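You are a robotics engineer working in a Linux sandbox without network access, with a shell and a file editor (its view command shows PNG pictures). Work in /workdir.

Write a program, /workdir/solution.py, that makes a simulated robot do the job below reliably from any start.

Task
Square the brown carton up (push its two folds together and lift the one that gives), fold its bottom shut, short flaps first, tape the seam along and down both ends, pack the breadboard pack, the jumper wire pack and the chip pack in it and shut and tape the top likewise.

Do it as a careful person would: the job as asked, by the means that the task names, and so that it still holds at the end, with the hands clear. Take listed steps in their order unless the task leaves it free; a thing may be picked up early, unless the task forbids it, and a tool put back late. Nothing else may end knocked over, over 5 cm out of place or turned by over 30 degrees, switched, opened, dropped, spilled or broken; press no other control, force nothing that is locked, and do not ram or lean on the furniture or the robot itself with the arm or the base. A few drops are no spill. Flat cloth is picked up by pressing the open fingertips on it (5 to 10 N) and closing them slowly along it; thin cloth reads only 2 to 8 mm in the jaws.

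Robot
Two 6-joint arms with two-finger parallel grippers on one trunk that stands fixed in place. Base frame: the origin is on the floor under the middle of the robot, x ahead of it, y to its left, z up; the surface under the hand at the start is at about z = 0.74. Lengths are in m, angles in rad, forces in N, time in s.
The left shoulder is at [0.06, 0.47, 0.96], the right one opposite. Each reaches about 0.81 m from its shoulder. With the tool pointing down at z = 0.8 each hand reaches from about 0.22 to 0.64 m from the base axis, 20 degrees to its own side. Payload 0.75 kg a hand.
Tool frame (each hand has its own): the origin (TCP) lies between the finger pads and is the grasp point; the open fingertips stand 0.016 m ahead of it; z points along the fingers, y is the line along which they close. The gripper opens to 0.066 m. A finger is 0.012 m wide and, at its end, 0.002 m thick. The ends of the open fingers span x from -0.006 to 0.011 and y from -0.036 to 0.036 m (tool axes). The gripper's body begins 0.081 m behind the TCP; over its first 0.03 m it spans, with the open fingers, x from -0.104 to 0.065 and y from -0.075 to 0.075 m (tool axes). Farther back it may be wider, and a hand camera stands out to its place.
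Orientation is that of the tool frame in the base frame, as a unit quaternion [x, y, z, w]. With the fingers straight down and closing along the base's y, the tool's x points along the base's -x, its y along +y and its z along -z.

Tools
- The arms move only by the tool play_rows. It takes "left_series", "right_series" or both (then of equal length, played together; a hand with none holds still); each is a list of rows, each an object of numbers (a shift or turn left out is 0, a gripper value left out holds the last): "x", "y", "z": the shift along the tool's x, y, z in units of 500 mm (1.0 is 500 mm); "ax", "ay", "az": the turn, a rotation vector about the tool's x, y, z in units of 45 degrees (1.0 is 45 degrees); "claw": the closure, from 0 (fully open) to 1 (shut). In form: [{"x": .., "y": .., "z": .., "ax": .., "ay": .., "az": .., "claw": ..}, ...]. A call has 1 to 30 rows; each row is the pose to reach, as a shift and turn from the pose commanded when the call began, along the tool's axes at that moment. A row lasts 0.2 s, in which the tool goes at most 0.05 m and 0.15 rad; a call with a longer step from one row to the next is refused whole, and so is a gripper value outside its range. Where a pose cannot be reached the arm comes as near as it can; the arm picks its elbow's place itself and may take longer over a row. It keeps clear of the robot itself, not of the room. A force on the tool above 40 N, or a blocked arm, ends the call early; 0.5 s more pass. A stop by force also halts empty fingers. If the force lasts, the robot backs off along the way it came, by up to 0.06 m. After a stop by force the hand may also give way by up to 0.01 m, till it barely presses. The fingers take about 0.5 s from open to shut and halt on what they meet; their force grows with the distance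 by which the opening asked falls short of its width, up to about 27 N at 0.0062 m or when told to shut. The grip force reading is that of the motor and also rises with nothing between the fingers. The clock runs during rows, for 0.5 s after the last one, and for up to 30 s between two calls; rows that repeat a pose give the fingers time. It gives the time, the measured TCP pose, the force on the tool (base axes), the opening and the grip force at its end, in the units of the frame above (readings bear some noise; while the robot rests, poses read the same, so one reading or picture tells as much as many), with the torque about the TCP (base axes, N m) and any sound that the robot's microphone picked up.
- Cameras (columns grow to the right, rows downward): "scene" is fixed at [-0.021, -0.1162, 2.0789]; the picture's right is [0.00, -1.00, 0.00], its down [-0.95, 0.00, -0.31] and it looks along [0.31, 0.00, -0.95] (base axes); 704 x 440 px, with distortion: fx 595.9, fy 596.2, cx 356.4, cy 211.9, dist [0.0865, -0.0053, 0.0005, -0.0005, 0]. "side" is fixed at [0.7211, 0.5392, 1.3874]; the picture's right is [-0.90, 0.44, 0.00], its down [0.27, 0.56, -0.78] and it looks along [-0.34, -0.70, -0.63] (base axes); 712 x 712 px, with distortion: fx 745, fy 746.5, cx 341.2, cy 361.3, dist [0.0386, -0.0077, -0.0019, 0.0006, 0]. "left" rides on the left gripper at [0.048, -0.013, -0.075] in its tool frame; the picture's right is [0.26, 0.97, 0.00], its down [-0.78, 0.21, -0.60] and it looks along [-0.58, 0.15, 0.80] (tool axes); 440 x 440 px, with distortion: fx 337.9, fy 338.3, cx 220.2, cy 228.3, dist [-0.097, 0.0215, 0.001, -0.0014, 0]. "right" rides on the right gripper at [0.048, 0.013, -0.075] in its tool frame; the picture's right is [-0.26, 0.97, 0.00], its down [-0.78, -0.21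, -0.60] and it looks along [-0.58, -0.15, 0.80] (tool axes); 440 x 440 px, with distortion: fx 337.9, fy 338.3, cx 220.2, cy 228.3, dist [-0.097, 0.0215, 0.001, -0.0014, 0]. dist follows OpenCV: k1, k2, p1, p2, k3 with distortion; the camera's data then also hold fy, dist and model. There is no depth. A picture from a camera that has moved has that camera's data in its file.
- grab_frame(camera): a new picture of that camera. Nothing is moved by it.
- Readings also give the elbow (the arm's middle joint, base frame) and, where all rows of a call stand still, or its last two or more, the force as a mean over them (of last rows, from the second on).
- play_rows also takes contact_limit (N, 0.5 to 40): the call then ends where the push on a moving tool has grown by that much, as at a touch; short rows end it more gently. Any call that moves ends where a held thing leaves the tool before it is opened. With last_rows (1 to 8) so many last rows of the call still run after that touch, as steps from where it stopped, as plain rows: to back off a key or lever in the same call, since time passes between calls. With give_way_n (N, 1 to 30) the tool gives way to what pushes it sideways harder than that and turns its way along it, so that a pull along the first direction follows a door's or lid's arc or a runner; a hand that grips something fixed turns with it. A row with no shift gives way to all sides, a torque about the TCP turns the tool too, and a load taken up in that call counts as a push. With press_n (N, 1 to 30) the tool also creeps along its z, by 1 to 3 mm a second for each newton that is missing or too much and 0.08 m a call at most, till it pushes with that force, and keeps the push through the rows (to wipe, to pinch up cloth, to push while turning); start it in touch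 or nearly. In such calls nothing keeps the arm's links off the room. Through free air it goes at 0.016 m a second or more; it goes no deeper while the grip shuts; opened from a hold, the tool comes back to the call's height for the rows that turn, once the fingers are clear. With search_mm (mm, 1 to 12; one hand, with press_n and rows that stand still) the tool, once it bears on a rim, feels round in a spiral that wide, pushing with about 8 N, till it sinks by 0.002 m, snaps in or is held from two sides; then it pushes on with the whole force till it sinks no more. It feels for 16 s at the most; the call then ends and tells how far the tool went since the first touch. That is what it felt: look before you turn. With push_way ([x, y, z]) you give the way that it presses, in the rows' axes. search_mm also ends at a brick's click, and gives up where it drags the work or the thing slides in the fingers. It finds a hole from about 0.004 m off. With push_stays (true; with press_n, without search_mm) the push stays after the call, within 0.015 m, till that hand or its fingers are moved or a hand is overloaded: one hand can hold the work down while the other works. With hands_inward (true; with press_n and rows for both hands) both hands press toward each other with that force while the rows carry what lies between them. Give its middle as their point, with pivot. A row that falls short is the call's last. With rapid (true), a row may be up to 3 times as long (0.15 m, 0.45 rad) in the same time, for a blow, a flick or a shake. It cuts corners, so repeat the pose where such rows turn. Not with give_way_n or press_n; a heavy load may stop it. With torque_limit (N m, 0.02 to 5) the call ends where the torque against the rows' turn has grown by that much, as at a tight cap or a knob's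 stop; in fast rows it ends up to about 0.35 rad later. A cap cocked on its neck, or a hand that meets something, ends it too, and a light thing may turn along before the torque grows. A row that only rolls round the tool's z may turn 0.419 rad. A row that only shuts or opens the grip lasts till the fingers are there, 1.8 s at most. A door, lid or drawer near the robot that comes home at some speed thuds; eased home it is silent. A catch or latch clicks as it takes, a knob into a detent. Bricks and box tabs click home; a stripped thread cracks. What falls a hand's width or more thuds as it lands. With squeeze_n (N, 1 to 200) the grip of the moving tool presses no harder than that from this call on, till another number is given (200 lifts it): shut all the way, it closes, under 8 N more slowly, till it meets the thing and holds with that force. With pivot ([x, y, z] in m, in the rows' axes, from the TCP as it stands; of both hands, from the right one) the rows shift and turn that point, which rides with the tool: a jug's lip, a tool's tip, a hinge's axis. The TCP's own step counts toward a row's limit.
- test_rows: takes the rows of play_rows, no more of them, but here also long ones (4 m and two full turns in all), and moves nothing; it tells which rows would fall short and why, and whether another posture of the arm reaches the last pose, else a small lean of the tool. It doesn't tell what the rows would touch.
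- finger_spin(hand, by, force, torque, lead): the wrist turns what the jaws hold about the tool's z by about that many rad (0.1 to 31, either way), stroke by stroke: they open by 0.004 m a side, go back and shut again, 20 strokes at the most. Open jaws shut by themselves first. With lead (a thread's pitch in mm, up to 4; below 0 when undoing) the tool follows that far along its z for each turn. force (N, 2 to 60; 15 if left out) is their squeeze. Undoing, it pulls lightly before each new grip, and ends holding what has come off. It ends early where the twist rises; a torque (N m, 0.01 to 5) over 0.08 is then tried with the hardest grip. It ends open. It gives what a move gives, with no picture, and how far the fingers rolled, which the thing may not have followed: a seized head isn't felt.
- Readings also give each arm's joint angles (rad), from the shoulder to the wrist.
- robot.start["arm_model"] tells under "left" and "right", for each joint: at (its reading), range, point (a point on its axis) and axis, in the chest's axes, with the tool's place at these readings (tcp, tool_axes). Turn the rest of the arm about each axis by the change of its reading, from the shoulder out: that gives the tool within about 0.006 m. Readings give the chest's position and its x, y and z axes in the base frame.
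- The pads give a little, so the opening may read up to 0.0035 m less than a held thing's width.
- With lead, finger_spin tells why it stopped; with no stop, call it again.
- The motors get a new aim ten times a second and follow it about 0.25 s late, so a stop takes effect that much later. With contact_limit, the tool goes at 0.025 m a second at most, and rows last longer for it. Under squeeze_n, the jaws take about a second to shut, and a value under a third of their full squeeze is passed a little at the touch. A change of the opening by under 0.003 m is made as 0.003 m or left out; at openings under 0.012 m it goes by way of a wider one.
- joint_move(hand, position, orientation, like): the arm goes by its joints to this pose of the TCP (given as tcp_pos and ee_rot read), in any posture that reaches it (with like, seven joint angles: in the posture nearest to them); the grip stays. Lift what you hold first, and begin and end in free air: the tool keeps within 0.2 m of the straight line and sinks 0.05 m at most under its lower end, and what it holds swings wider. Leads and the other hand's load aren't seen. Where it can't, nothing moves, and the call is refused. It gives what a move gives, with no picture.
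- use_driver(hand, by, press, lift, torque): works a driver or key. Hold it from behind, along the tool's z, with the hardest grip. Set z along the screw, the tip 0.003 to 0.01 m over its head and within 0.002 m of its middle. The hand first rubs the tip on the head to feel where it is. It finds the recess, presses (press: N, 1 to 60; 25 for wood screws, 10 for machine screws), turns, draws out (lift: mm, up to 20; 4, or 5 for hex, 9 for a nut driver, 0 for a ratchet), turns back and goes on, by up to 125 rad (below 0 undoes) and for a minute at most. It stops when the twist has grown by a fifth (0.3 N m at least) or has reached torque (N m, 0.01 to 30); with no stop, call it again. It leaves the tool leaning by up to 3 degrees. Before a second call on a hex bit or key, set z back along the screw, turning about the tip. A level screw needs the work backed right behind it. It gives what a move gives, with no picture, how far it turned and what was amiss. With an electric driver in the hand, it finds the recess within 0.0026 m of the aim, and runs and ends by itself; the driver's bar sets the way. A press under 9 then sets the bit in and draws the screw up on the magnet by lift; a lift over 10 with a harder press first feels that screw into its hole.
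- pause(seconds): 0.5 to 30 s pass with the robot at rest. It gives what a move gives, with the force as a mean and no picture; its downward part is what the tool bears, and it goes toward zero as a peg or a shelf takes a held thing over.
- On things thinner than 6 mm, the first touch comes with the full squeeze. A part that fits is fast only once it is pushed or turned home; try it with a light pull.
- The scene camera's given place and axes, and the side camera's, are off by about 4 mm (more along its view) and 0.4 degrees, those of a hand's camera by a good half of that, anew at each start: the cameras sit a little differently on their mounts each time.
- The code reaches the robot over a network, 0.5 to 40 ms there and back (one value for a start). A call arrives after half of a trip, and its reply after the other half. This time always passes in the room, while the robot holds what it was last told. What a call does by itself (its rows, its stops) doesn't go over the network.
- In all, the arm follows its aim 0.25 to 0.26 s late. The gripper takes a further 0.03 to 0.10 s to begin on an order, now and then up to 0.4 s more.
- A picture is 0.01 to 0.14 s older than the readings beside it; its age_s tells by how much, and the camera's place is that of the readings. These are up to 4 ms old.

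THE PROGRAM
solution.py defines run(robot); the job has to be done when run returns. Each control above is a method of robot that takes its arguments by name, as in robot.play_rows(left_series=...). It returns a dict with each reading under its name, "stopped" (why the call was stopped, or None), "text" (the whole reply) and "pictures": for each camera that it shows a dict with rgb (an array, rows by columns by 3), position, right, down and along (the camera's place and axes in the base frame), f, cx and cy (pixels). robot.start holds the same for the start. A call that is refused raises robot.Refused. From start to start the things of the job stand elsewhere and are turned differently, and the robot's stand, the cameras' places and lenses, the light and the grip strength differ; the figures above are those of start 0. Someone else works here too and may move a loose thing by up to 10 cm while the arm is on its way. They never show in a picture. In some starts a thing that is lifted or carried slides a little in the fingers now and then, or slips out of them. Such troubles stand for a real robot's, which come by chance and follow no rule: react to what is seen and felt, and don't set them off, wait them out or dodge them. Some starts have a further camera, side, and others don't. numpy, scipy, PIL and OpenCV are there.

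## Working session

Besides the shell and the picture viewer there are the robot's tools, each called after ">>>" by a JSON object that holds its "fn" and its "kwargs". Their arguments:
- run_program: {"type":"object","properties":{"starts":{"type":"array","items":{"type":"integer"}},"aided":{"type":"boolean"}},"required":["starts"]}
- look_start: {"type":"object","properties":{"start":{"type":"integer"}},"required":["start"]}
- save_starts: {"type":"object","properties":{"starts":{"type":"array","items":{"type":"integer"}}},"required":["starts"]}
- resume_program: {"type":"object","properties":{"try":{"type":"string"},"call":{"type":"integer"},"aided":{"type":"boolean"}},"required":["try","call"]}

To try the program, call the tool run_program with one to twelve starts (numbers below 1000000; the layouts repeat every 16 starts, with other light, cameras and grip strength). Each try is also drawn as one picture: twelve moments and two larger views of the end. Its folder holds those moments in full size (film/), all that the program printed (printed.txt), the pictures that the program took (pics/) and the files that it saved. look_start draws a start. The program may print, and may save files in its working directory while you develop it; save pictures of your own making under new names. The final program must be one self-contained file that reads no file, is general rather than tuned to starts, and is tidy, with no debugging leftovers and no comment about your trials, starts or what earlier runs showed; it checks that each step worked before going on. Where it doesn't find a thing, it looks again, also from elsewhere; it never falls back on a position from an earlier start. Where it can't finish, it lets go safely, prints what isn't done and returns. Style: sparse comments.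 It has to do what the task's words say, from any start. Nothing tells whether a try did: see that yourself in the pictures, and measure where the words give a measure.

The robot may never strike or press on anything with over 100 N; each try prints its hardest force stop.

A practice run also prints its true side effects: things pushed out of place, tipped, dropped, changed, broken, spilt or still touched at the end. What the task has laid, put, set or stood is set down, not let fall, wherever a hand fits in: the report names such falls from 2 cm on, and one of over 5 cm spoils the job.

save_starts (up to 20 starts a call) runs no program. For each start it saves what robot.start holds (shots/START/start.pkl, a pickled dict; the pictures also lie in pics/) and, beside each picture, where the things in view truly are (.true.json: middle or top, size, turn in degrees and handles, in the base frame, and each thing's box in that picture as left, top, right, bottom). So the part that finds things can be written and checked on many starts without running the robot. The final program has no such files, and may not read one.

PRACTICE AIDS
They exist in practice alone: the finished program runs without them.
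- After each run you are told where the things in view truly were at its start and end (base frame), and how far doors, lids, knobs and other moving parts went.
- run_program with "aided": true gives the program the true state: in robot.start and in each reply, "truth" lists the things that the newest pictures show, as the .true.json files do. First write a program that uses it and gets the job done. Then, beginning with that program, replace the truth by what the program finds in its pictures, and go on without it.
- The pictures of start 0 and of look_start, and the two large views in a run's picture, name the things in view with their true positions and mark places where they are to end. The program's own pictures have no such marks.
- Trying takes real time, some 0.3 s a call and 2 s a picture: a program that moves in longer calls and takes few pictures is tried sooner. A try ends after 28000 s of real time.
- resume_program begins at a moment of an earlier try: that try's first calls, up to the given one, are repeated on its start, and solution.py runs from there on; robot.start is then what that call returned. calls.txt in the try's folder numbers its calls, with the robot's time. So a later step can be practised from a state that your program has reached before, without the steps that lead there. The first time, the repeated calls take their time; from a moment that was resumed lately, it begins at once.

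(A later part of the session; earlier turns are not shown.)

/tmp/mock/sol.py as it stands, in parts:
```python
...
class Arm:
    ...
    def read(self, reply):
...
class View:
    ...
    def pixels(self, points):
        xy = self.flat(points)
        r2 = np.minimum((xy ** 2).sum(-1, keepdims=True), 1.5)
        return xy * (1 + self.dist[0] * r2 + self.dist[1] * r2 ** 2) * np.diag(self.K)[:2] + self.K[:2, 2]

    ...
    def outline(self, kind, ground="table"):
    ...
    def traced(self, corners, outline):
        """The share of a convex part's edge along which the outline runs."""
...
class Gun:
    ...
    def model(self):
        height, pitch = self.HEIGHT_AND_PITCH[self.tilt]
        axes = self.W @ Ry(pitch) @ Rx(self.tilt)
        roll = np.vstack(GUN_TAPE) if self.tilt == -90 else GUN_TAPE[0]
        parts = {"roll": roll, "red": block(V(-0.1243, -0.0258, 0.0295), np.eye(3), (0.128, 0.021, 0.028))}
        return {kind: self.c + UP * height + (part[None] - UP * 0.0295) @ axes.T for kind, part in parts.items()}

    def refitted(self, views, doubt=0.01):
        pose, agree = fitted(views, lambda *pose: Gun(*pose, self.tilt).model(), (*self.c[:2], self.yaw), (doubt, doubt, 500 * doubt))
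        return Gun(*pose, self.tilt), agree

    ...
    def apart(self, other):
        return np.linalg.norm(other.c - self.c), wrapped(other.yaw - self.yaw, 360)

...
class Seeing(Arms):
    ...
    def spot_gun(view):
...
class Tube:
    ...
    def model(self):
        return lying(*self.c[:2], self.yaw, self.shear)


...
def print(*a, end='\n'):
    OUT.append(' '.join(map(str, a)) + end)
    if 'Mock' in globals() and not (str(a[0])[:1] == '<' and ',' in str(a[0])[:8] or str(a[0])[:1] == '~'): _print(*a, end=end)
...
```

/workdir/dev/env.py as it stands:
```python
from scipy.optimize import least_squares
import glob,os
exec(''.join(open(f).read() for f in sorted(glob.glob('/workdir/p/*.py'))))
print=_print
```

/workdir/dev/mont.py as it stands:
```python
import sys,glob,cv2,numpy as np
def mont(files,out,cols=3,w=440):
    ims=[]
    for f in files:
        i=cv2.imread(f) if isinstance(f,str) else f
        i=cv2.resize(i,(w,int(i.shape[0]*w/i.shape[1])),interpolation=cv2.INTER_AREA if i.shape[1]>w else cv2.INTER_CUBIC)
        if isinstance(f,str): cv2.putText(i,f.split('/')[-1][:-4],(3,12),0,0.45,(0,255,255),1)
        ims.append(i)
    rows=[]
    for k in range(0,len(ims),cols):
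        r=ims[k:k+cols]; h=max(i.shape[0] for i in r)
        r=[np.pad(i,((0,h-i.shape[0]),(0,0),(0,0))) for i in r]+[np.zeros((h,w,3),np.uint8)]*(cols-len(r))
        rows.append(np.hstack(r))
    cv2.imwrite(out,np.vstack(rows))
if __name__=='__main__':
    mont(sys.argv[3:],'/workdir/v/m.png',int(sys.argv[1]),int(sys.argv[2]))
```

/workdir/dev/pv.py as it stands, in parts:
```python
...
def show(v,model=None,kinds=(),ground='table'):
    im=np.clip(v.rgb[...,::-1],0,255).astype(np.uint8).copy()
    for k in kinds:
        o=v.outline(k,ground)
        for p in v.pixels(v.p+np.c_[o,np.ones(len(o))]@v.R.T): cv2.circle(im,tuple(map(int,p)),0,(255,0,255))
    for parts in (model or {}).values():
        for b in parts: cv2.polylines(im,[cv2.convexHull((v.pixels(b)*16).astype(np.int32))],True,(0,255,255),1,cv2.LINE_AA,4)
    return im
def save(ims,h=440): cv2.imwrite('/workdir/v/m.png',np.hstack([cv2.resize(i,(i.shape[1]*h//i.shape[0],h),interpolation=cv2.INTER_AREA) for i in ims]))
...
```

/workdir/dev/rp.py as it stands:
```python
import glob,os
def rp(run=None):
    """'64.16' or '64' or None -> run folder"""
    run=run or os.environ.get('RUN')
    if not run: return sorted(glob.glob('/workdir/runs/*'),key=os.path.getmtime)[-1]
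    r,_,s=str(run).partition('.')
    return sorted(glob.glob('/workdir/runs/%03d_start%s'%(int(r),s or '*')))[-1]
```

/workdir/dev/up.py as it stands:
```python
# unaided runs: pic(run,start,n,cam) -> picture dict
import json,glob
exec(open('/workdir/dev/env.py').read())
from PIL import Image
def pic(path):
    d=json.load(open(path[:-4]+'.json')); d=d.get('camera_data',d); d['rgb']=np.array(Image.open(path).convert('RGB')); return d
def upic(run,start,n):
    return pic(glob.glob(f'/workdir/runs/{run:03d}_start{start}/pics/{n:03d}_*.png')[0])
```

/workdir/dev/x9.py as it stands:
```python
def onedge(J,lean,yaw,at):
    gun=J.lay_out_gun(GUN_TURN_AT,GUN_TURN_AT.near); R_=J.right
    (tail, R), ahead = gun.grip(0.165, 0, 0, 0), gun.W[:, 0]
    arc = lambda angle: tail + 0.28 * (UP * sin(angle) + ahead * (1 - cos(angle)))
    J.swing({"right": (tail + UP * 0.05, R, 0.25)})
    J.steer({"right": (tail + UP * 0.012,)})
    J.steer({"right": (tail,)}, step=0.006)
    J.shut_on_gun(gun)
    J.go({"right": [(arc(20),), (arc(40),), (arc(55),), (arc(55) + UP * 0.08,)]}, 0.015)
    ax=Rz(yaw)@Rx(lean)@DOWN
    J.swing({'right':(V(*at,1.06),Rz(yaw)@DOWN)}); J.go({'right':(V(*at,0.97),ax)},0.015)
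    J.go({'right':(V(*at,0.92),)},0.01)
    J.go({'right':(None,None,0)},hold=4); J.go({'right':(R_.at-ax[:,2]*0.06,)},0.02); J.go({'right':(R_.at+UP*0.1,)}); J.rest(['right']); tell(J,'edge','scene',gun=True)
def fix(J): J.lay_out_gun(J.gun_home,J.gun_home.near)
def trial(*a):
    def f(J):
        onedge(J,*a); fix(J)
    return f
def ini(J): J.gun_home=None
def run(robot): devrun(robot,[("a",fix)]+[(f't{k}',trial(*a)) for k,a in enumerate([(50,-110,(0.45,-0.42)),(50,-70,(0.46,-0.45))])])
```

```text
truly, at the end (base frame, m): brown carton middle [0.393, -0.097, 0.792], turned -51.0 degrees; breadboard pack middle [0.356, -0.132, 0.755], turned -140.0 degrees; brown carton inside top [0.337, -0.142, 0.748], turned -51.0 degrees; jumper wire pack middle [0.344, -0.133, 0.778], turned 39.0 degrees; chip pack middle [0.333, -0.139, 0.803], turned -141.0 degrees; red tape gun middle [0.375, -0.434, 0.769], turned 8.0 degrees; brown carton back top flap middle [0.311, -0.168, 0.843], turned to 89.9 degrees (shut 90.0, open 0.0); brown carton right top flap middle [0.379, -0.196, 0.839], turned to 90.0 degrees (shut 90.0, open 0.0); brown carton back wall middle [0.283, -0.19, 0.792], turned to 91.6 degrees (shut 90.0, open 0.0); brown carton right wall middle [0.402, -0.223, 0.792], turned to 88.4 degrees (shut 90.0, open 0.0); brown carton front top flap middle [0.365, -0.12, 0.843], turned to 90.3 degrees (shut 90.0, open 0.0); brown carton left top flap middle [0.297, -0.092, 0.839], turned to 90.0 degrees (shut 90.0, open 0.0); brown carton back bottom flap middle [0.311, -0.168, 0.742], turned to 90.0 degrees (shut 90.0, open 0.0); brown carton left wall middle [0.274, -0.064, 0.792], turned to 88.4 degrees (shut 90.0, open 0.0); red meter lead middle [0.57, 0.408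, 0.806]; black meter lead middle [0.577, 0.406, 0.806]
truly, parts that move: brown carton left bottom flap turns from 90 (shut) to 0 (open) degrees: 0 at the start, 0 to 134.6 on the way, 89.7 at the end; brown carton back bottom flap turns from 90 (shut) to 0 (open) degrees: 0 at the start, -0.6 to 90.4 on the way, 90 at the end; brown carton back wall turns from 90 (shut) to 0 (open) degrees: 178 at the start, 45 to 178 on the way, 91.6 at the end; brown carton front bottom flap turns from 90 (shut) to 0 (open) degrees: 0 at the start, -0.9 to 90.4 on the way, 90 at the end; brown carton left wall turns from 90 (shut) to 0 (open) degrees: 2 at the start, 2 to 135 on the way, 88.4 at the end; brown carton back top flap turns from 90 (shut) to 0 (open) degrees: 0 at the start, -0.9 to 90.3 on the way, 89.9 at the end; brown carton front top flap turns from 90 (shut) to 0 (open) degrees: 0 at the start, -3 to 90.4 on the way, 90.3 at the end; brown carton left top flap turns from 90 (shut) to 0 (open) degrees: 0 at the start, 0 to 131.2 on the way, 90 at the end
Trying again: the fingers missed the jumper wire pack.
Trying again: a move was stopped: stopped in row 2 (left hand): the held thing left the tool; the commanded pose is now the measured one.
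The carton is packed, shut and taped at both ends.

start 76: the program ran to its end; ended at 921 s after 624 calls; force stops 0; side effects: none; picture: runs/101_start76/film.png
truly, at the start (base frame, m): brown carton middle [0.354, -0.138, 0.742], turned -73.0 degrees; breadboard pack middle [0.636, 0.068, 0.75], turned -28.0 degrees; brown carton inside top [0.311, -0.151, 0.813], turned -73.0 degrees; jumper wire pack middle [0.412, 0.163, 0.753], turned 135.0 degrees; chip pack middle [0.386, 0.024, 0.752], turned -170.0 degrees; brown carton back top flap middle [0.476, -0.248, 0.751], turned to 0.0 degrees (shut 90.0, open 0.0); brown carton back wall middle [0.394, -0.272, 0.751], turned to 178.0 degrees (shut 90.0, open 0.0); brown carton back bottom flap middle [0.311, -0.297, 0.751], turned to 0.0 degrees (shut 90.0, open 0.0); brown carton front top flap middle [0.436, -0.113, 0.742], turned to 0.0 degrees (shut 90.0, open 0.0); red tape gun middle [0.493, -0.441, 0.769], turned 13.0 degrees; brown carton left top flap middle [0.424, -0.086, 0.748], turned to 0.0 degrees (shut 90.0, open 0.0); brown carton left wall middle [0.345, -0.109, 0.748], turned to 2.0 degrees (shut 90.0, open 0.0); brown carton front bottom flap middle [0.271, -0.163, 0.742], turned to 0.0 degrees (shut 90.0, open 0.0); brown carton left bottom flap middle [0.266, -0.133, 0.748], turned to 0.0 degrees (shut 90.0, open 0.0); red meter lead middle [0.57, 0.408, 0.806]; black meter lead middle [0.577, 0.406, 0.806]
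truly, at the end (base frame, m): brown carton middle [0.395, -0.092, 0.792], turned -52.0 degrees; breadboard pack middle [0.357, -0.124, 0.754], turned 39.0 degrees; brown carton inside top [0.338, -0.136, 0.748], turned -52.0 degrees; jumper wire pack middle [0.344, -0.131, 0.777], turned -142.0 degrees; chip pack middle [0.338, -0.134, 0.802], turned -142.0 degrees; brown carton back top flap middle [0.312, -0.162, 0.843], turned to 89.9 degrees (shut 90.0, open 0.0); brown carton right top flap middle [0.379, -0.191, 0.839], turned to 90.0 degrees (shut 90.0, open 0.0); brown carton back wall middle [0.284, -0.184, 0.792], turned to 92.1 degrees (shut 90.0, open 0.0); brown carton right wall middle [0.402, -0.219, 0.792], turned to 87.9 degrees (shut 90.0, open 0.0); red tape gun middle [0.501, -0.444, 0.769], turned 11.0 degrees; brown carton front top flap middle [0.367, -0.114, 0.843], turned to 90.3 degrees (shut 90.0, open 0.0); brown carton left top flap middle [0.3, -0.085, 0.839], turned to 90.0 degrees (shut 90.0, open 0.0); brown carton left wall middle [0.277, -0.058, 0.792], turned to 87.9 degrees (shut 90.0, open 0.0); brown carton back bottom flap middle [0.312, -0.162, 0.742], turned to 90.0 degrees (shut 90.0, open 0.0); red meter lead middle [0.57, 0.408, 0.806]; black meter lead middle [0.577, 0.406, 0.806]
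truly, parts that move: brown carton back top flap turns from 90 (shut) to 0 (open) degrees: 0 at the start, -1.2 to 90.3 on the way, 89.9 at the end; brown carton back wall turns from 90 (shut) to 0 (open) degrees: 178 at the start, 45 to 178 on the way, 92.1 at the end; brown carton back bottom flap turns from 90 (shut) to 0 (open) degrees: 0 at the start, -0.5 to 90.4 on the way, 90 at the end; brown carton front top flap turns from 90 (shut) to 0 (open) degrees: 0 at the start, -2.9 to 90.4 on the way, 90.3 at the end; brown carton left top flap turns from 90 (shut) to 0 (open) degrees: 0 at the start, 0 to 131.7 on the way, 90 at the end; brown carton left wall turns from 90 (shut) to 0 (open) degrees: 2 at the start, 2 to 135 on the way, 87.9 at the end; brown carton front bottom flap turns from 90 (shut) to 0 (open) degrees: 0 at the start, -1 to 90.3 on the way, 90 at the end; brown carton left bottom flap turns from 90 (shut) to 0 (open) degrees: 0 at the start, 0 to 131.7 on the way, 89.7 at the end
The carton is packed, shut and taped at both ends.

start 77: the program ran to its end; ended at 986 s after 678 calls; force stops 0; side effects: none; picture: runs/101_start77/film.png
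truly, at the start (base frame, m): brown carton middle [0.432, -0.21, 0.742], turned -94.0 degrees; breadboard pack middle [0.604, 0.08, 0.75], turned 175.0 degrees; brown carton inside top [0.388, -0.206, 0.813], turned -94.0 degrees; jumper wire pack middle [0.517, -0.019, 0.753], turned 87.0 degrees; chip pack middle [0.371, 0.066, 0.752], turned 15.0 degrees; brown carton back wall middle [0.422, -0.349, 0.751], turned to 178.0 degrees (shut 90.0, open 0.0); brown carton back bottom flap middle [0.336, -0.343, 0.751], turned to 0.0 degrees (shut 90.0, open 0.0); brown carton right bottom flap middle [0.337, -0.373, 0.744], turned to -0.0 degrees (shut 90.0, open 0.0); brown carton back top flap middle [0.508, -0.356, 0.751], turned to 0.0 degrees (shut 90.0, open 0.0); brown carton front bottom flap middle [0.346, -0.203, 0.742], turned to 0.0 degrees (shut 90.0, open 0.0); brown carton left wall middle [0.435, -0.18, 0.748], turned to 2.0 degrees (shut 90.0, open 0.0); brown carton left bottom flap middle [0.353, -0.173, 0.748], turned to 0.0 degrees (shut 90.0, open 0.0); brown carton front top flap middle [0.518, -0.217, 0.742], turned to 0.0 degrees (shut 90.0, open 0.0); brown carton left top flap middle [0.517, -0.186, 0.748], turned to 0.0 degrees (shut 90.0, open 0.0); red tape gun middle [0.424, -0.537, 0.769], turned 16.0 degrees; carton leaflet middle [0.771, -0.275, 0.873], turned -78.0 degrees
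truly, at the end (base frame, m): brown carton middle [0.395, -0.101, 0.792], turned -55.0 degrees; breadboard pack middle [0.353, -0.135, 0.754], turned -143.0 degrees; brown carton inside top [0.337, -0.143, 0.748], turned -55.0 degrees; jumper wire pack middle [0.345, -0.134, 0.776], turned -144.0 degrees; chip pack middle [0.345, -0.134, 0.801], turned 36.0 degrees; brown carton right top flap middle [0.375, -0.2, 0.839], turned to 90.0 degrees (shut 90.0, open 0.0); brown carton back top flap middle [0.31, -0.168, 0.843], turned to 90.0 degrees (shut 90.0, open 0.0); red tape gun middle [0.424, -0.541, 0.769], turned 15.0 degrees; brown carton back wall middle [0.281, -0.188, 0.792], turned to 92.1 degrees (shut 90.0, open 0.0); brown carton right wall middle [0.397, -0.228, 0.792], turned to 87.9 degrees (shut 90.0, open 0.0); brown carton front top flap middle [0.366, -0.122, 0.843], turned to 90.3 degrees (shut 90.0, open 0.0); brown carton right bottom flap middle [0.375, -0.2, 0.745], turned to 89.7 degrees (shut 90.0, open 0.0); brown carton left top flap middle [0.301, -0.09, 0.839], turned to 90.0 degrees (shut 90.0, open 0.0); brown carton left wall middle [0.279, -0.062, 0.792], turned to 87.9 degrees (shut 90.0, open 0.0); brown carton back bottom flap middle [0.31, -0.168, 0.742], turned to 90.0 degrees (shut 90.0, open 0.0)
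truly, parts that move: brown carton back wall turns from 90 (shut) to 0 (open) degrees: 178 at the start, 45 to 178 on the way, 92.1 at the end; brown carton back bottom flap turns from 90 (shut) to 0 (open) degrees: 0 at the start, -0.6 to 90.3 on the way, 90 at the end; brown carton right bottom flap turns from 90 (shut) to 0 (open) degrees: -0 at the start, -0 to 134.9 on the way, 89.7 at the end; brown carton back top flap turns from 90 (shut) to 0 (open) degrees: 0 at the start, -1.3 to 90.3 on the way, 90 at the end; brown carton front bottom flap turns from 90 (shut) to 0 (open) degrees: 0 at the start, -0.6 to 90.4 on the way, 90 at the end; brown carton left wall turns from 90 (shut) to 0 (open) degrees: 2 at the start, 2 to 135 on the way, 87.9 at the end; brown carton left bottom flap turns from 90 (shut) to 0 (open) degrees: 0 at the start, 0 to 137.2 on the way, 89.7 at the end; brown carton front top flap turns from 90 (shut) to 0 (open) degrees: 0 at the start, -1.5 to 90.3 on the way, 90.3 at the end
Trying again: a move was stopped: stopped in row 6 (right hand): the held thing left the tool; the commanded pose is now the measured one.
The carton is packed, shut and taped at both ends.

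start 78: the program ran to its end; ended at 917 s after 626 calls; force stops 0; side effects: none; picture: runs/101_start78/film.png
truly, at the start (base frame, m): brown carton middle [0.485, -0.087, 0.742], turned -97.0 degrees; breadboard pack middle [0.413, 0.112, 0.75], turned 1.0 degrees; brown carton inside top [0.441, -0.081, 0.813], turned -97.0 degrees; jumper wire pack middle [0.533, 0.106, 0.753], turned -56.0 degrees; chip pack middle [0.315, 0.115, 0.752], turned 105.0 degrees; brown carton back bottom flap middle [0.382, -0.215, 0.751], turned to 0.0 degrees (shut 90.0, open 0.0); brown carton back wall middle [0.468, -0.225, 0.751], turned to 178.0 degrees (shut 90.0, open 0.0); brown carton front bottom flap middle [0.399, -0.076, 0.742], turned to 0.0 degrees (shut 90.0, open 0.0); brown carton left bottom flap middle [0.407, -0.047, 0.748], turned to 0.0 degrees (shut 90.0, open 0.0); brown carton back top flap middle [0.554, -0.236, 0.751], turned to 0.0 degrees (shut 90.0, open 0.0); brown carton left wall middle [0.489, -0.057, 0.748], turned to 2.0 degrees (shut 90.0, open 0.0); brown carton front top flap middle [0.571, -0.097, 0.742], turned to 0.0 degrees (shut 90.0, open 0.0); brown carton left top flap middle [0.571, -0.067, 0.748], turned to 0.0 degrees (shut 90.0, open 0.0); red tape gun middle [0.441, -0.464, 0.769], turned -1.0 degrees; red meter lead middle [0.62, 0.408, 0.806]
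truly, at the end (base frame, m): brown carton middle [0.39, -0.092, 0.792], turned -51.0 degrees; breadboard pack middle [0.352, -0.123, 0.754], turned 39.0 degrees; brown carton inside top [0.333, -0.137, 0.748], turned -51.0 degrees; jumper wire pack middle [0.342, -0.13, 0.777], turned 39.0 degrees; chip pack middle [0.335, -0.134, 0.801], turned -140.0 degrees; brown carton back top flap middle [0.308, -0.163, 0.843], turned to 90.0 degrees (shut 90.0, open 0.0); brown carton right top flap middle [0.375, -0.191, 0.839], turned to 90.0 degrees (shut 90.0, open 0.0); red tape gun middle [0.449, -0.47, 0.769], turned -5.0 degrees; brown carton back wall middle [0.28, -0.185, 0.792], turned to 92.0 degrees (shut 90.0, open 0.0); brown carton right wall middle [0.398, -0.218, 0.792], turned to 88.0 degrees (shut 90.0, open 0.0); brown carton front top flap middle [0.362, -0.114, 0.843], turned to 90.3 degrees (shut 90.0, open 0.0); brown carton left top flap middle [0.294, -0.086, 0.839], turned to 90.0 degrees (shut 90.0, open 0.0); brown carton left wall middle [0.271, -0.059, 0.792], turned to 88.0 degrees (shut 90.0, open 0.0); brown carton back bottom flap middle [0.308, -0.163, 0.742], turned to 90.0 degrees (shut 90.0, open 0.0)
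truly, parts that move: brown carton back bottom flap turns from 90 (shut) to 0 (open) degrees: 0 at the start, -0.8 to 90.4 on the way, 90 at the end; brown carton back wall turns from 90 (shut) to 0 (open) degrees: 178 at the start, 45 to 178 on the way, 92 at the end; brown carton front bottom flap turns from 90 (shut) to 0 (open) degrees: 0 at the start, -0.8 to 90.3 on the way, 90 at the end; brown carton left bottom flap turns from 90 (shut) to 0 (open) degrees: 0 at the start, 0 to 134.9 on the way, 89.7 at the end; brown carton back top flap turns from 90 (shut) to 0 (open) degrees: 0 at the start, -0.6 to 90.4 on the way, 90 at the end; brown carton left wall turns from 90 (shut) to 0 (open) degrees: 2 at the start, 2 to 135 on the way, 88 at the end; brown carton front top flap turns from 90 (shut) to 0 (open) degrees: 0 at the start, -4.1 to 90.4 on the way, 90.3 at the end; brown carton left top flap turns from 90 (shut) to 0 (open) degrees: 0 at the start, 0 to 132.2 on the way, 90 at the end
The carton is packed, shut and taped at both ends.

start 79: the program ran to its end; ended at 968 s after 641 calls; force stops 0; side effects: none; picture: runs/101_start79/film.png
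truly, at the start (base frame, m): brown carton middle [0.423, -0.164, 0.742], turned -86.0 degrees; breadboard pack middle [0.545, 0.014, 0.75], turned 44.0 degrees; brown carton inside top [0.378, -0.167, 0.813], turned -86.0 degrees; jumper wire pack middle [0.4, 0.04, 0.753], turned -4.0 degrees; chip pack middle [0.248, 0.077, 0.752], turned 141.0 degrees; brown carton front bottom flap middle [0.337, -0.17, 0.742], turned to 0.0 degrees (shut 90.0, open 0.0); brown carton left bottom flap middle [0.339, -0.139, 0.748], turned to 0.0 degrees (shut 90.0, open 0.0); brown carton back bottom flap middle [0.345, -0.309, 0.751], turned to 0.0 degrees (shut 90.0, open 0.0); brown carton left wall middle [0.421, -0.134, 0.748], turned to 2.0 degrees (shut 90.0, open 0.0); brown carton back wall middle [0.432, -0.304, 0.751], turned to 178.0 degrees (shut 90.0, open 0.0); brown carton left top flap middle [0.503, -0.129, 0.748], turned to 0.0 degrees (shut 90.0, open 0.0); brown carton front top flap middle [0.509, -0.159, 0.742], turned to 0.0 degrees (shut 90.0, open 0.0); brown carton back top flap middle [0.518, -0.298, 0.751], turned to 0.0 degrees (shut 90.0, open 0.0); red tape gun middle [0.44, -0.52, 0.769], turned 25.0 degrees
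truly, at the end (base frame, m): brown carton middle [0.394, -0.094, 0.792], turned -54.0 degrees; breadboard pack middle [0.354, -0.127, 0.754], turned 37.0 degrees; brown carton inside top [0.336, -0.137, 0.748], turned -54.0 degrees; jumper wire pack middle [0.346, -0.131, 0.776], turned 35.0 degrees; chip pack middle [0.338, -0.137, 0.801], turned 36.0 degrees; brown carton right top flap middle [0.376, -0.193, 0.839], turned to 90.0 degrees (shut 90.0, open 0.0); brown carton back top flap middle [0.31, -0.162, 0.843], turned to 89.9 degrees (shut 90.0, open 0.0); red tape gun middle [0.451, -0.521, 0.769], turned 22.0 degrees; brown carton back wall middle [0.281, -0.183, 0.792], turned to 92.3 degrees (shut 90.0, open 0.0); brown carton right wall middle [0.398, -0.221, 0.792], turned to 87.7 degrees (shut 90.0, open 0.0); brown carton front top flap middle [0.365, -0.115, 0.843], turned to 90.3 degrees (shut 90.0, open 0.0); brown carton left top flap middle [0.299, -0.085, 0.839], turned to 90.0 degrees (shut 90.0, open 0.0); red meter lead middle [0.57, 0.358, 0.806]; brown carton left wall middle [0.277, -0.057, 0.792], turned to 87.7 degrees (shut 90.0, open 0.0); black meter lead middle [0.577, 0.356, 0.806]; brown carton back bottom flap middle [0.31, -0.162, 0.742], turned to 90.0 degrees (shut 90.0, open 0.0)
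truly, parts that move: brown carton front bottom flap turns from 90 (shut) to 0 (open) degrees: 0 at the start, -0.9 to 90.3 on the way, 90 at the end; brown carton left bottom flap turns from 90 (shut) to 0 (open) degrees: 0 at the start, 0 to 132.6 on the way, 89.7 at the end; brown carton back bottom flap turns from 90 (shut) to 0 (open) degrees: 0 at the start, -0.6 to 90.4 on the way, 90 at the end; brown carton left wall turns from 90 (shut) to 0 (open) degrees: 2 at the start, 2 to 135 on the way, 87.7 at the end; brown carton back wall turns from 90 (shut) to 0 (open) degrees: 178 at the start, 45 to 178 on the way, 92.3 at the end; brown carton left top flap turns from 90 (shut) to 0 (open) degrees: 0 at the start, 0 to 132.2 on the way, 90 at the end; brown carton front top flap turns from 90 (shut) to 0 (open) degrees: 0 at the start, -3.3 to 90.4 on the way, 90.3 at the end; brown carton back top flap turns from 90 (shut) to 0 (open) degrees: 0 at the start, -1.7 to 90.4 on the way, 89.9 at the end
The carton is packed, shut and taped at both ends.
```

```bash
cd /workdir; ls runs/101_start72/pics | grep png | awk -F_ '$1>820' | sort -n | tr '\n' ' ' | sed 's/.png//g; s/_scene/s/g; s/_right/r/g; s/_left/l/g'; ls runs/101_start72/film
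```

```text
821s 833s 835l 836r 838s 839s 841l 852s 862s 864l 865r 867s 868s 870l 873s 885s 887l 888r 890s 892s 931r 933s 934s 936r 939s 940r 960s 962r 972s 974r 977s 978r 994s 996r 999s 1000r 1009s 1051s 1053l 1054r 1056s 1058l 1059r 1061s 1067s 1069r 1070s 1072r 1073s 1075r 1076s 1078s 1080r 1081s 1083r 1084s 1086r 1087s 1090s 1092r 1119s 1121r 1135s 1137r 1152s 1154r 1169s 1171r 1186s 1188r 1210s 1212l 1213r 1215s 1217l 1218r 1220s 1226s 1228r 1242s 1244r 1258s 1260r 1274s 1276r 1290s 1292r 1315s 1317l 1318r 1320s 1322l 1323r 1325s 1327s 1341s 1343l 1344r 1346s 1348l 1349r 1351s 1357s 1359r 1373s 1375r 1389s 1391r 1405s 1407r 1422s 1424r 1447s 1449l 1450r 1452s 1454l 1455r 1457s 1459s 1473s 1475l 1476r 1478s 1480l 1481r 1483s 1489s 1491r 1505s 1507r 1521s 1523r 1537s 1539r 1553s 1555r 1577s 1579l 1580r 1582s 1584l 1585r 1587s 00_0s.png
01_1087s.png
02_1315s.png
03_1527s.png
04_1688s.png
05_1831s.png
06_1888s.png
07_2015s.png
08_2053s.png
09_2100s.png
10_2164s.png
11_2218s.png
```

```bash
cd /workdir/runs/101_start72/pics && python3 ../../../dev/mont.py 3 440 1067_scene.png 1069_right.png 1090_scene.png 1092_right.png 1119_scene.png 1121_right.png
```

```text
(no output)
```

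View /workdir/v/m.png

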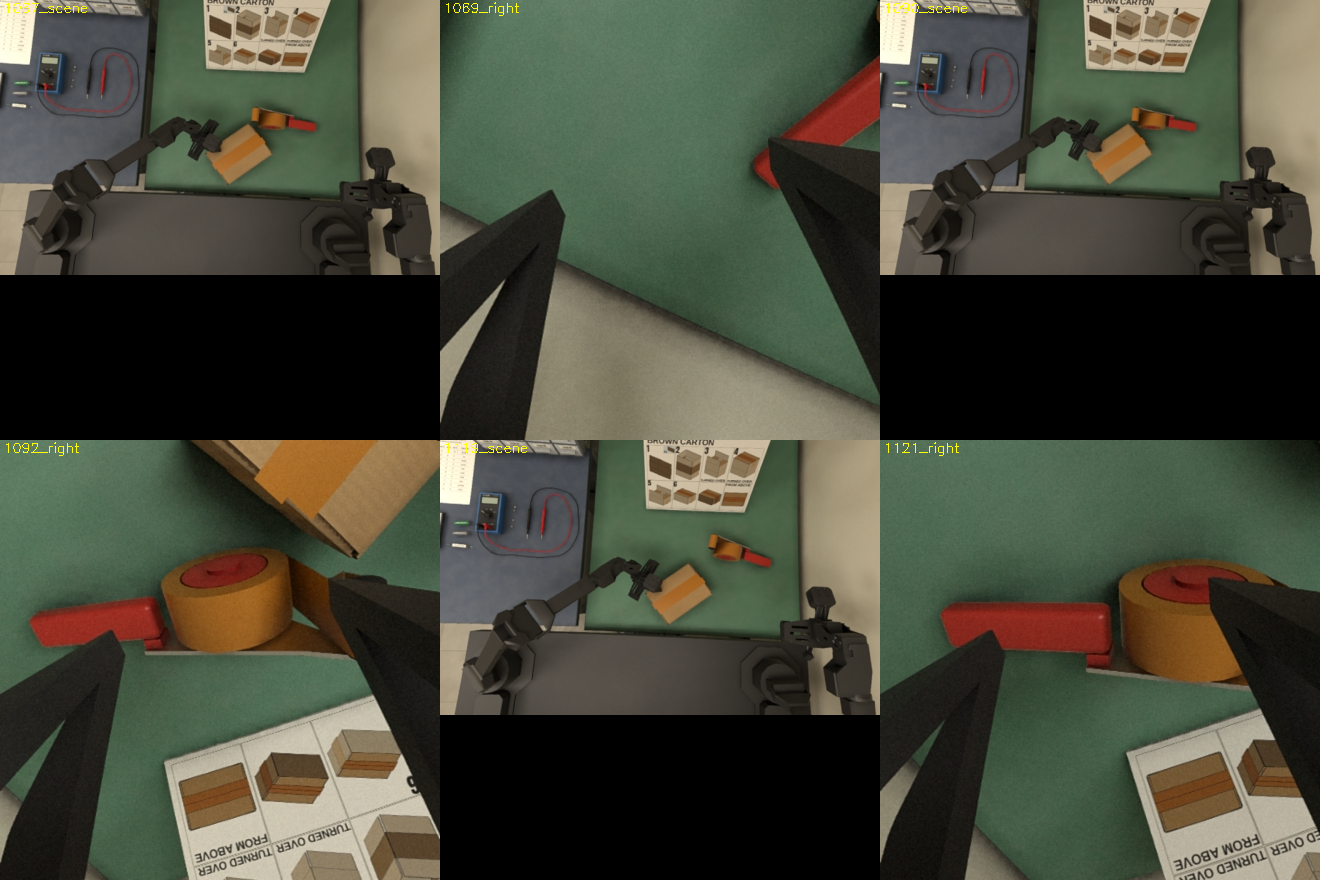

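```bash
cd /workdir && python3 - <<'E'
exec(open('/workdir/dev/up.py').read())
exec(open('/workdir/dev/pv.py').read())
ims=[]
for n in (1067,1070,1086,1090,1119,1135,1152,1169,1186,1226,1242,1553,1587):
    v=View(upic(101,72,n)); g=Seeing.spot_gun(v)
    print(n,g and (np.round(g.c[:2],3),round(g.yaw),g.tilt,[round(v.traced(p[0],v.outline(k)),2) for k,p in g.model().items()]))
    if n in(1119,1553) and g:
        r=View(upic(101,72,n+2),View(upic(101,72,1121)).cast); g2,ag=g.refitted([r],.005); print('  ',ag,g.apart(g2))
        c=v.pixels(g.c).astype(int); ims+=[show(v,g.model())[c[1]-70:c[1]+40,c[0]-50:c[0]+90],show(r,g2.model())]
save(ims,330)
E
awk '$1>1100 && $1<1135{printf "%s:%.1f%s ", $1, $2-t, substr($4,1,1)} {t=$2}' runs/101_start72/calls.txt
```

```text
1067 None
1070 None
1086 None
1090 None
1119 None
1135 (array([ 0.513, -0.321]), 78, -90, [np.float64(0.32), np.float64(0.82)])
1152 (array([ 0.513, -0.32 ]), 75, -90, [np.float64(0.32), np.float64(0.82)])
1169 (array([ 0.514, -0.318]), 74, -90, [np.float64(0.36), np.float64(0.82)])
1186 (array([ 0.517, -0.319]), 70, -90, [np.float64(0.2), np.float64(0.76)])
1226 (array([ 0.516, -0.318]), 69, -90, [np.float64(0.38), np.float64(0.81)])
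1242 (array([ 0.515, -0.316]), 68, -90, [np.float64(0.36), np.float64(0.82)])
1553 (array([ 0.521, -0.308]), 47, -90, [np.float64(0.41), np.float64(0.83)])
   45 (np.float64(0.005524016875971607), np.float64(2.707665281508241))
1587 (array([ 0.522, -0.308]), 46, -90, [np.float64(0.46), np.float64(0.83)])
1101:1.3p 1102:1.3p 1103:1.2p 1104:1.1p 1105:1.1p 1106:1.1p 1107:1.7j 1108:0.7p 1109:0.8p 1110:0.7p 1111:0.0g 1112:3.5p 1113:0.0g 1114:3.1p 1115:1.5p 1116:1.3p 1117:2.0p 1118:1.3p 1119:1.3p 1120:1.1p 1121:1.1p 1122:1.2p 1123:1.1p 1124:1.7j 1125:0.7p 1126:0.7p 1127:0.7p 1128:0.1g 1129:3.3p 1130:0.1g 1131:3.0p 1132:1.5p 1133:1.3p 1134:2.0p 
```

```bash
cd /workdir && cat dev/x10.py | head -40; ls runs/101_start72/pics | grep png | awk -F_ '$1>200 && $1<720' | sort -n | tr '\n' ' ' | sed 's/.png//g; s/_scene/s/g; s/_right/r/g; s/_left/l/g'; echo; awk '$1>1000 && $1<1062{printf "%s:%.1f%s ", $1, $2-t, substr($4,1,1)} {t=$2}' runs/101_start72/calls.txt
```

```text
def fix(J):
    g=J.gun_home; J.gun_home=Gun(*g.c[:2],g.yaw); tell(J,'start','scene',gun=True); J.lay_out_gun(J.gun_home,J.gun_home.near)
def run(robot): devrun(robot,[('fix',fix)])
205s 207l 208r 210s 212s 233s 235l 236r 238s 240s 252s 254l 255r 257s 259s 296r 298s 299s 301r 304s 305r 317s 329s 331r 332s 334r 335s 337r 338s 340s 342r 343s 345r 346s 348r 349s 352s 354r 382s 384r 396s 398r 408s 410r 423s 425r 428s 429r 445s 447r 457s 459r 462s 463r 473s 522s 524l 525r 527s 529l 530r 532s 538s 540r 543s 544r 554s 603s 605l 606r 608s 610l 611r 613s 619s 621r 624s 625r 637s 685s 687l 688r 690s 692l 693r 695s 696s 698r 701s 715s 717l 718r 
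1001:6.5p 1002:1.3p 1003:1.3p 1004:1.1p 1005:1.1p 1006:1.2p 1007:2.2j 1008:1.5j 1009:1.2p 1010:0.0g 1011:4.9p 1012:0.0g 1013:0.0g 1014:4.4p 1015:0.0g 1016:5.3p 1017:0.0g 1018:0.1g 1019:3.3p 1020:0.0g 1021:1.4p 1022:1.5p 1023:5.0p 1024:0.9p 1025:0.7p 1026:0.0g 1027:3.0p 1028:0.0g 1029:0.1g 1030:2.7p 1031:0.0g 1032:0.4g 1033:2.4p 1034:0.1g 1035:0.6g 1036:2.9p 1037:0.0g 1038:3.1p 1039:0.0g 1040:0.1g 1041:2.9p 1042:0.0g 1043:0.5g 1044:2.8p 1045:0.0g 1046:0.7g 1047:2.8p 1048:0.8p 1049:0.0g 1050:2.5p 1051:0.0g 1052:1.3p 1053:1.9p 1054:0.8p 1055:0.7p 1056:0.7p 1057:0.7p 1058:0.7p 1059:0.7p 1060:0.7p 1061:0.8p 
```

```bash
cd /workdir/runs/101_start72/pics && python3 ../../../dev/mont.py 5 280 317_scene.png 329_scene.png 382_scene.png 408_scene.png 445_scene.png 529_left.png 530_right.png 610_left.png 692_left.png 693_right.png 999_scene.png 1009_scene.png 1051_scene.png 1053_left.png 1058_left.png
```

```text
(no output)
```

View /workdir/v/m.png

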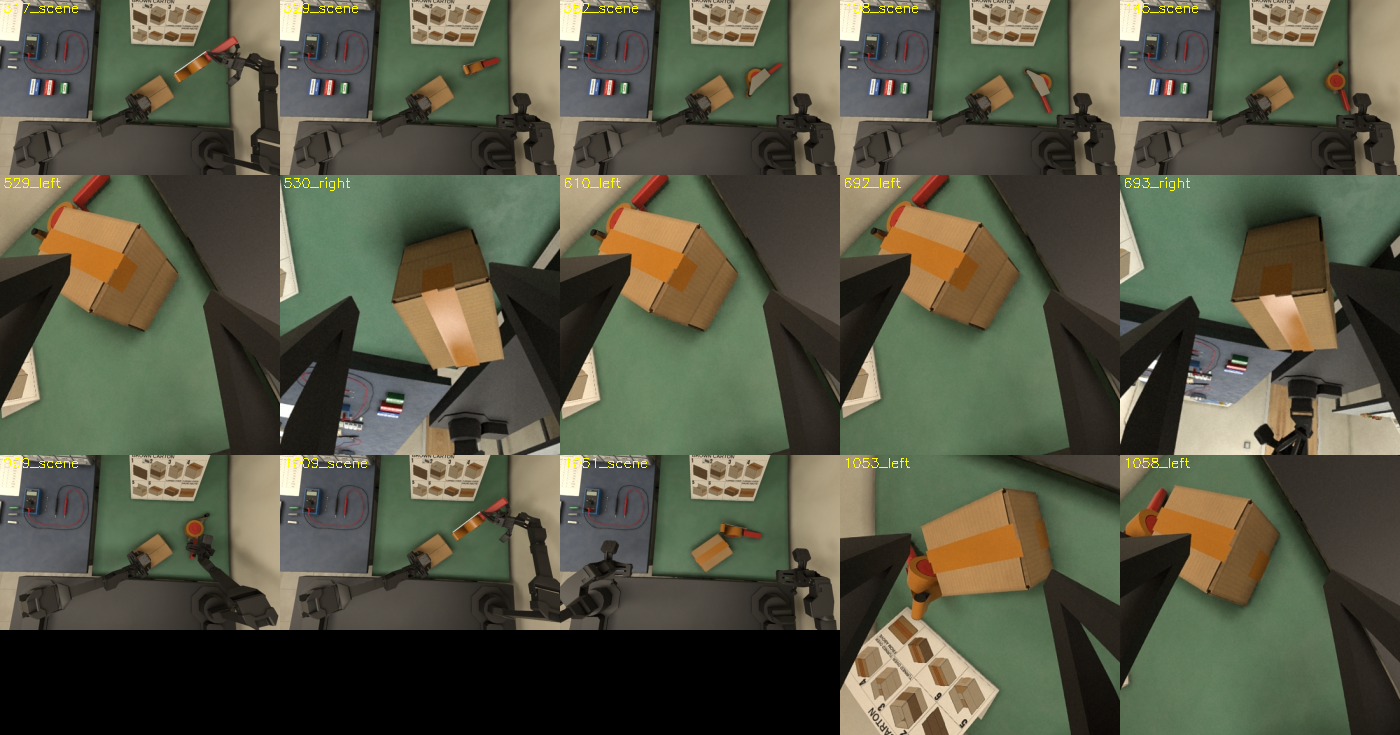

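```bash
cd /workdir && grep -l "s-90\|s90 *'" runs/*/dev.txt | tail; grep -h "<gun@.*s-\?90" runs/09*/dev.txt | cut -c1-150; for r in runs/089* runs/09[0-5]*; do echo $r $(grep -c . $r/dev.txt) $(grep -o "^RESUME=('[a-z0-9]*', [0-9]*" $r/solution.py); done; grep -n "def run" -B12 dev/x9.py | head -40
```

```text
runs/094_start52/dev.txt
runs/095_start52/dev.txt
<gun@458> ('417,-515', 'y-66 s90') true 401,-481,789 y-62 t90 err 1,-1
<gun@315> ('482,-365', 'y-38 s-90') true 451,-343,789 y-37 t90 err 1,0
runs/089_start53 9 RESUME=('fix', 724
runs/090_start52 228 RESUME=('a', 216
runs/091_start52 7 RESUME=('a', 216
runs/092_start52 6 RESUME=('a', 216
runs/093_start52 22 RESUME=('a', 239
runs/094_start52 41 RESUME=('a', 216
runs/095_start52 13 RESUME=('a', 312
8-    J.shut_on_gun(gun)
9-    J.go({"right": [(arc(20),), (arc(40),), (arc(55),), (arc(55) + UP * 0.08,)]}, 0.015)
10-    ax=Rz(yaw)@Rx(lean)@DOWN
11-    J.swing({'right':(V(*at,1.06),Rz(yaw)@DOWN)}); J.go({'right':(V(*at,0.97),ax)},0.015)
12-    J.go({'right':(V(*at,0.92),)},0.01)
13-    J.go({'right':(None,None,0)},hold=4); J.go({'right':(R_.at-ax[:,2]*0.06,)},0.02); J.go({'right':(R_.at+UP*0.1,)}); J.rest(['right']); tell(J,'edge','scene',gun=True)
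14-def fix(J): J.lay_out_gun(J.gun_home,J.gun_home.near)
15-def trial(*a):
16-    def f(J):
17-        onedge(J,*a); fix(J)
18-    return f
19-def ini(J): J.gun_home=None
20:def run(robot): devrun(robot,[("a",fix)]+[(f't{k}',trial(*a)) for k,a in enumerate([(50,-110,(0.45,-0.42)),(50,-70,(0.46,-0.45))])])
```

```bash
cd /workdir && cat runs/095_start52/dev.txt | cut -c1-150; head -c 300 runs/095_start52/calls.txt; tail -22 runs/095_start52/solution.py | cut -c1-200; grep -n "^RESUME" runs/094_start52/solution.py | cut -c1-40; sed -n '/<gun@458/,$p' runs/094_start52/dev.txt | cut -c1-150
```

```text
== a 312
<gun@315> ('482,-365', 'y-38 s-90') true 451,-343,789 y-37 t90 err 1,0
moved 324
<gun@327> ('456,-466', 'y21 s180') true 418,-471,767 y23 t176 err -0,3
turned 338
<gun@341> ('435,-420', 'y22 s0') true 404,-442,769 y22 t0 err 2,-2
moved 350
<gun@353> ('450,-443', 'y11 s0') true 415,-460,769 y11 t0 err 2,-2
== t0 353
<gun@356> ('451,-444', 'y11 s0') true 415,-460,769 y11 t0 err 2,-2
moved 365
<gun@368> ('448,-452', 'y25 s0') true 418,-476,769 y25 t0 err 1,-1
EXC Trouble('the right arm cannot reach [ 0.45 -0.42  0.97]') [('f', 1993), ('onedge', 1987), ('go', 335), ('play', 286), ('order', 239)] call 374
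1 1.5 s joint_move
2 2.9 s joint_move
3 2.9 s grab_frame
4 6.1 s play_rows
5 6.1 s grab_frame
6 8.3 s play_rows
7 8.3 s grab_frame
8 10.0 s play_rows
9 10.0 s grab_frame
10 16.0 s play_rows
11 16.0 s grab_frame
12 18.0 s play_rows
13 18.0 s grab_frame
14 20.3 s play_rows
15 20.4 s grab_frame
16 22.9    f = sorted(fits, key=cost); print('   ', *[f"{ff(x.flaps) or int(x.shear)}:{cost(x):.0f}" for x in f[:4]], f'n{len(errors(f[0]))} {(np.abs(errors(f[0])) < 3).mean():.2f}')
RESUME=('a', 312, 'eJytWnlAE1caD3IpIliPeu26qXVbukq4r4p9KOpU8cSjrq5iQgaTGJIwmXB4IK71YDtqXUZUxPug2Eot4lXRh0dVaGuLLd4X4okg0mq9UPfNvJkQyOHRnT+SyXvf973v/L3vTSbDZVmBj4S/ZrE+jLOcSmS5GxctmUCzjHM/9HvUB3PwmFGtJ
def onedge(J,lean,yaw,at):
    gun=J.lay_out_gun(GUN_TURN_AT,GUN_TURN_AT.near); R_=J.right
    (tail, R), ahead = gun.grip(0.165, 0, 0, 0), gun.W[:, 0]
    arc = lambda angle: tail + 0.28 * (UP * sin(angle) + ahead * (1 - cos(angle)))
    J.swing({"right": (tail + UP * 0.05, R, 0.25)})
    J.steer({"right": (tail + UP * 0.012,)})
    J.steer({"right": (tail,)}, step=0.006)
    J.shut_on_gun(gun)
    J.go({"right": [(arc(20),), (arc(40),), (arc(55),), (arc(55) + UP * 0.08,)]}, 0.015)
    ax=Rz(yaw)@Rx(lean)@DOWN
    J.swing({'right':(V(*at,1.06),Rz(yaw)@DOWN)}); J.go({'right':(V(*at,0.97),ax)},0.015)
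    J.go({'right':(V(*at,0.92),)},0.01)
    J.go({'right':(None,None,0)},hold=4); J.go({'right':(R_.at-ax[:,2]*0.06,)},0.02); J.go({'right':(R_.at+UP*0.1,)}); J.rest(['right']); tell(J,'edge','scene',gun=True)
def fix(J): J.lay_out_gun(J.gun_home,J.gun_home.near)
def trial(*a):
    def f(J):
        onedge(J,*a); fix(J)
    return f
def ini(J): J.gun_home=None
def run(robot): devrun(robot,[("a",fix)]+[(f't{k}',trial(*a)) for k,a in enumerate([(50,-110,(0.45,-0.42)),(50,-70,(0.46,-0.45))])])
1971:RESUME=('a', 216, 'eJytWnlcE9f2D7si
<gun@458> ('417,-515', 'y-66 s90') true 401,-481,789 y-62 t90 err 1,-1
moved 467
<gun@470> ('467,-471', 'y20 s180') true 428,-475,767 y21 t176 err 0,2
moved 479
<gun@482> ('449,-450', 'y24 s180') true 412,-457,767 y25 t176 err -1,2
turned 493
<gun@496> ('427,-406', 'y24 s0') true 397,-430,769 y24 t0 err 1,-2
moved 505
<gun@508> ('453,-445', 'y11 s0') true 416,-461,769 y11 t0 err 3,-2
== t2 508
<gun@511> ('452,-445', 'y11 s0') true 416,-461,769 y11 t0 err 2,-2
moved 520
<gun@523> ('449,-452', 'y25 s0') true 419,-476,769 y24 t0 err 2,-1
EXC Trouble('the right arm cannot reach [ 0.42  -0.4    0.997]') [('f', 1988), ('onedge', 1982), ('go', 335), ('play', 286), ('order', 239)] call 529
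```

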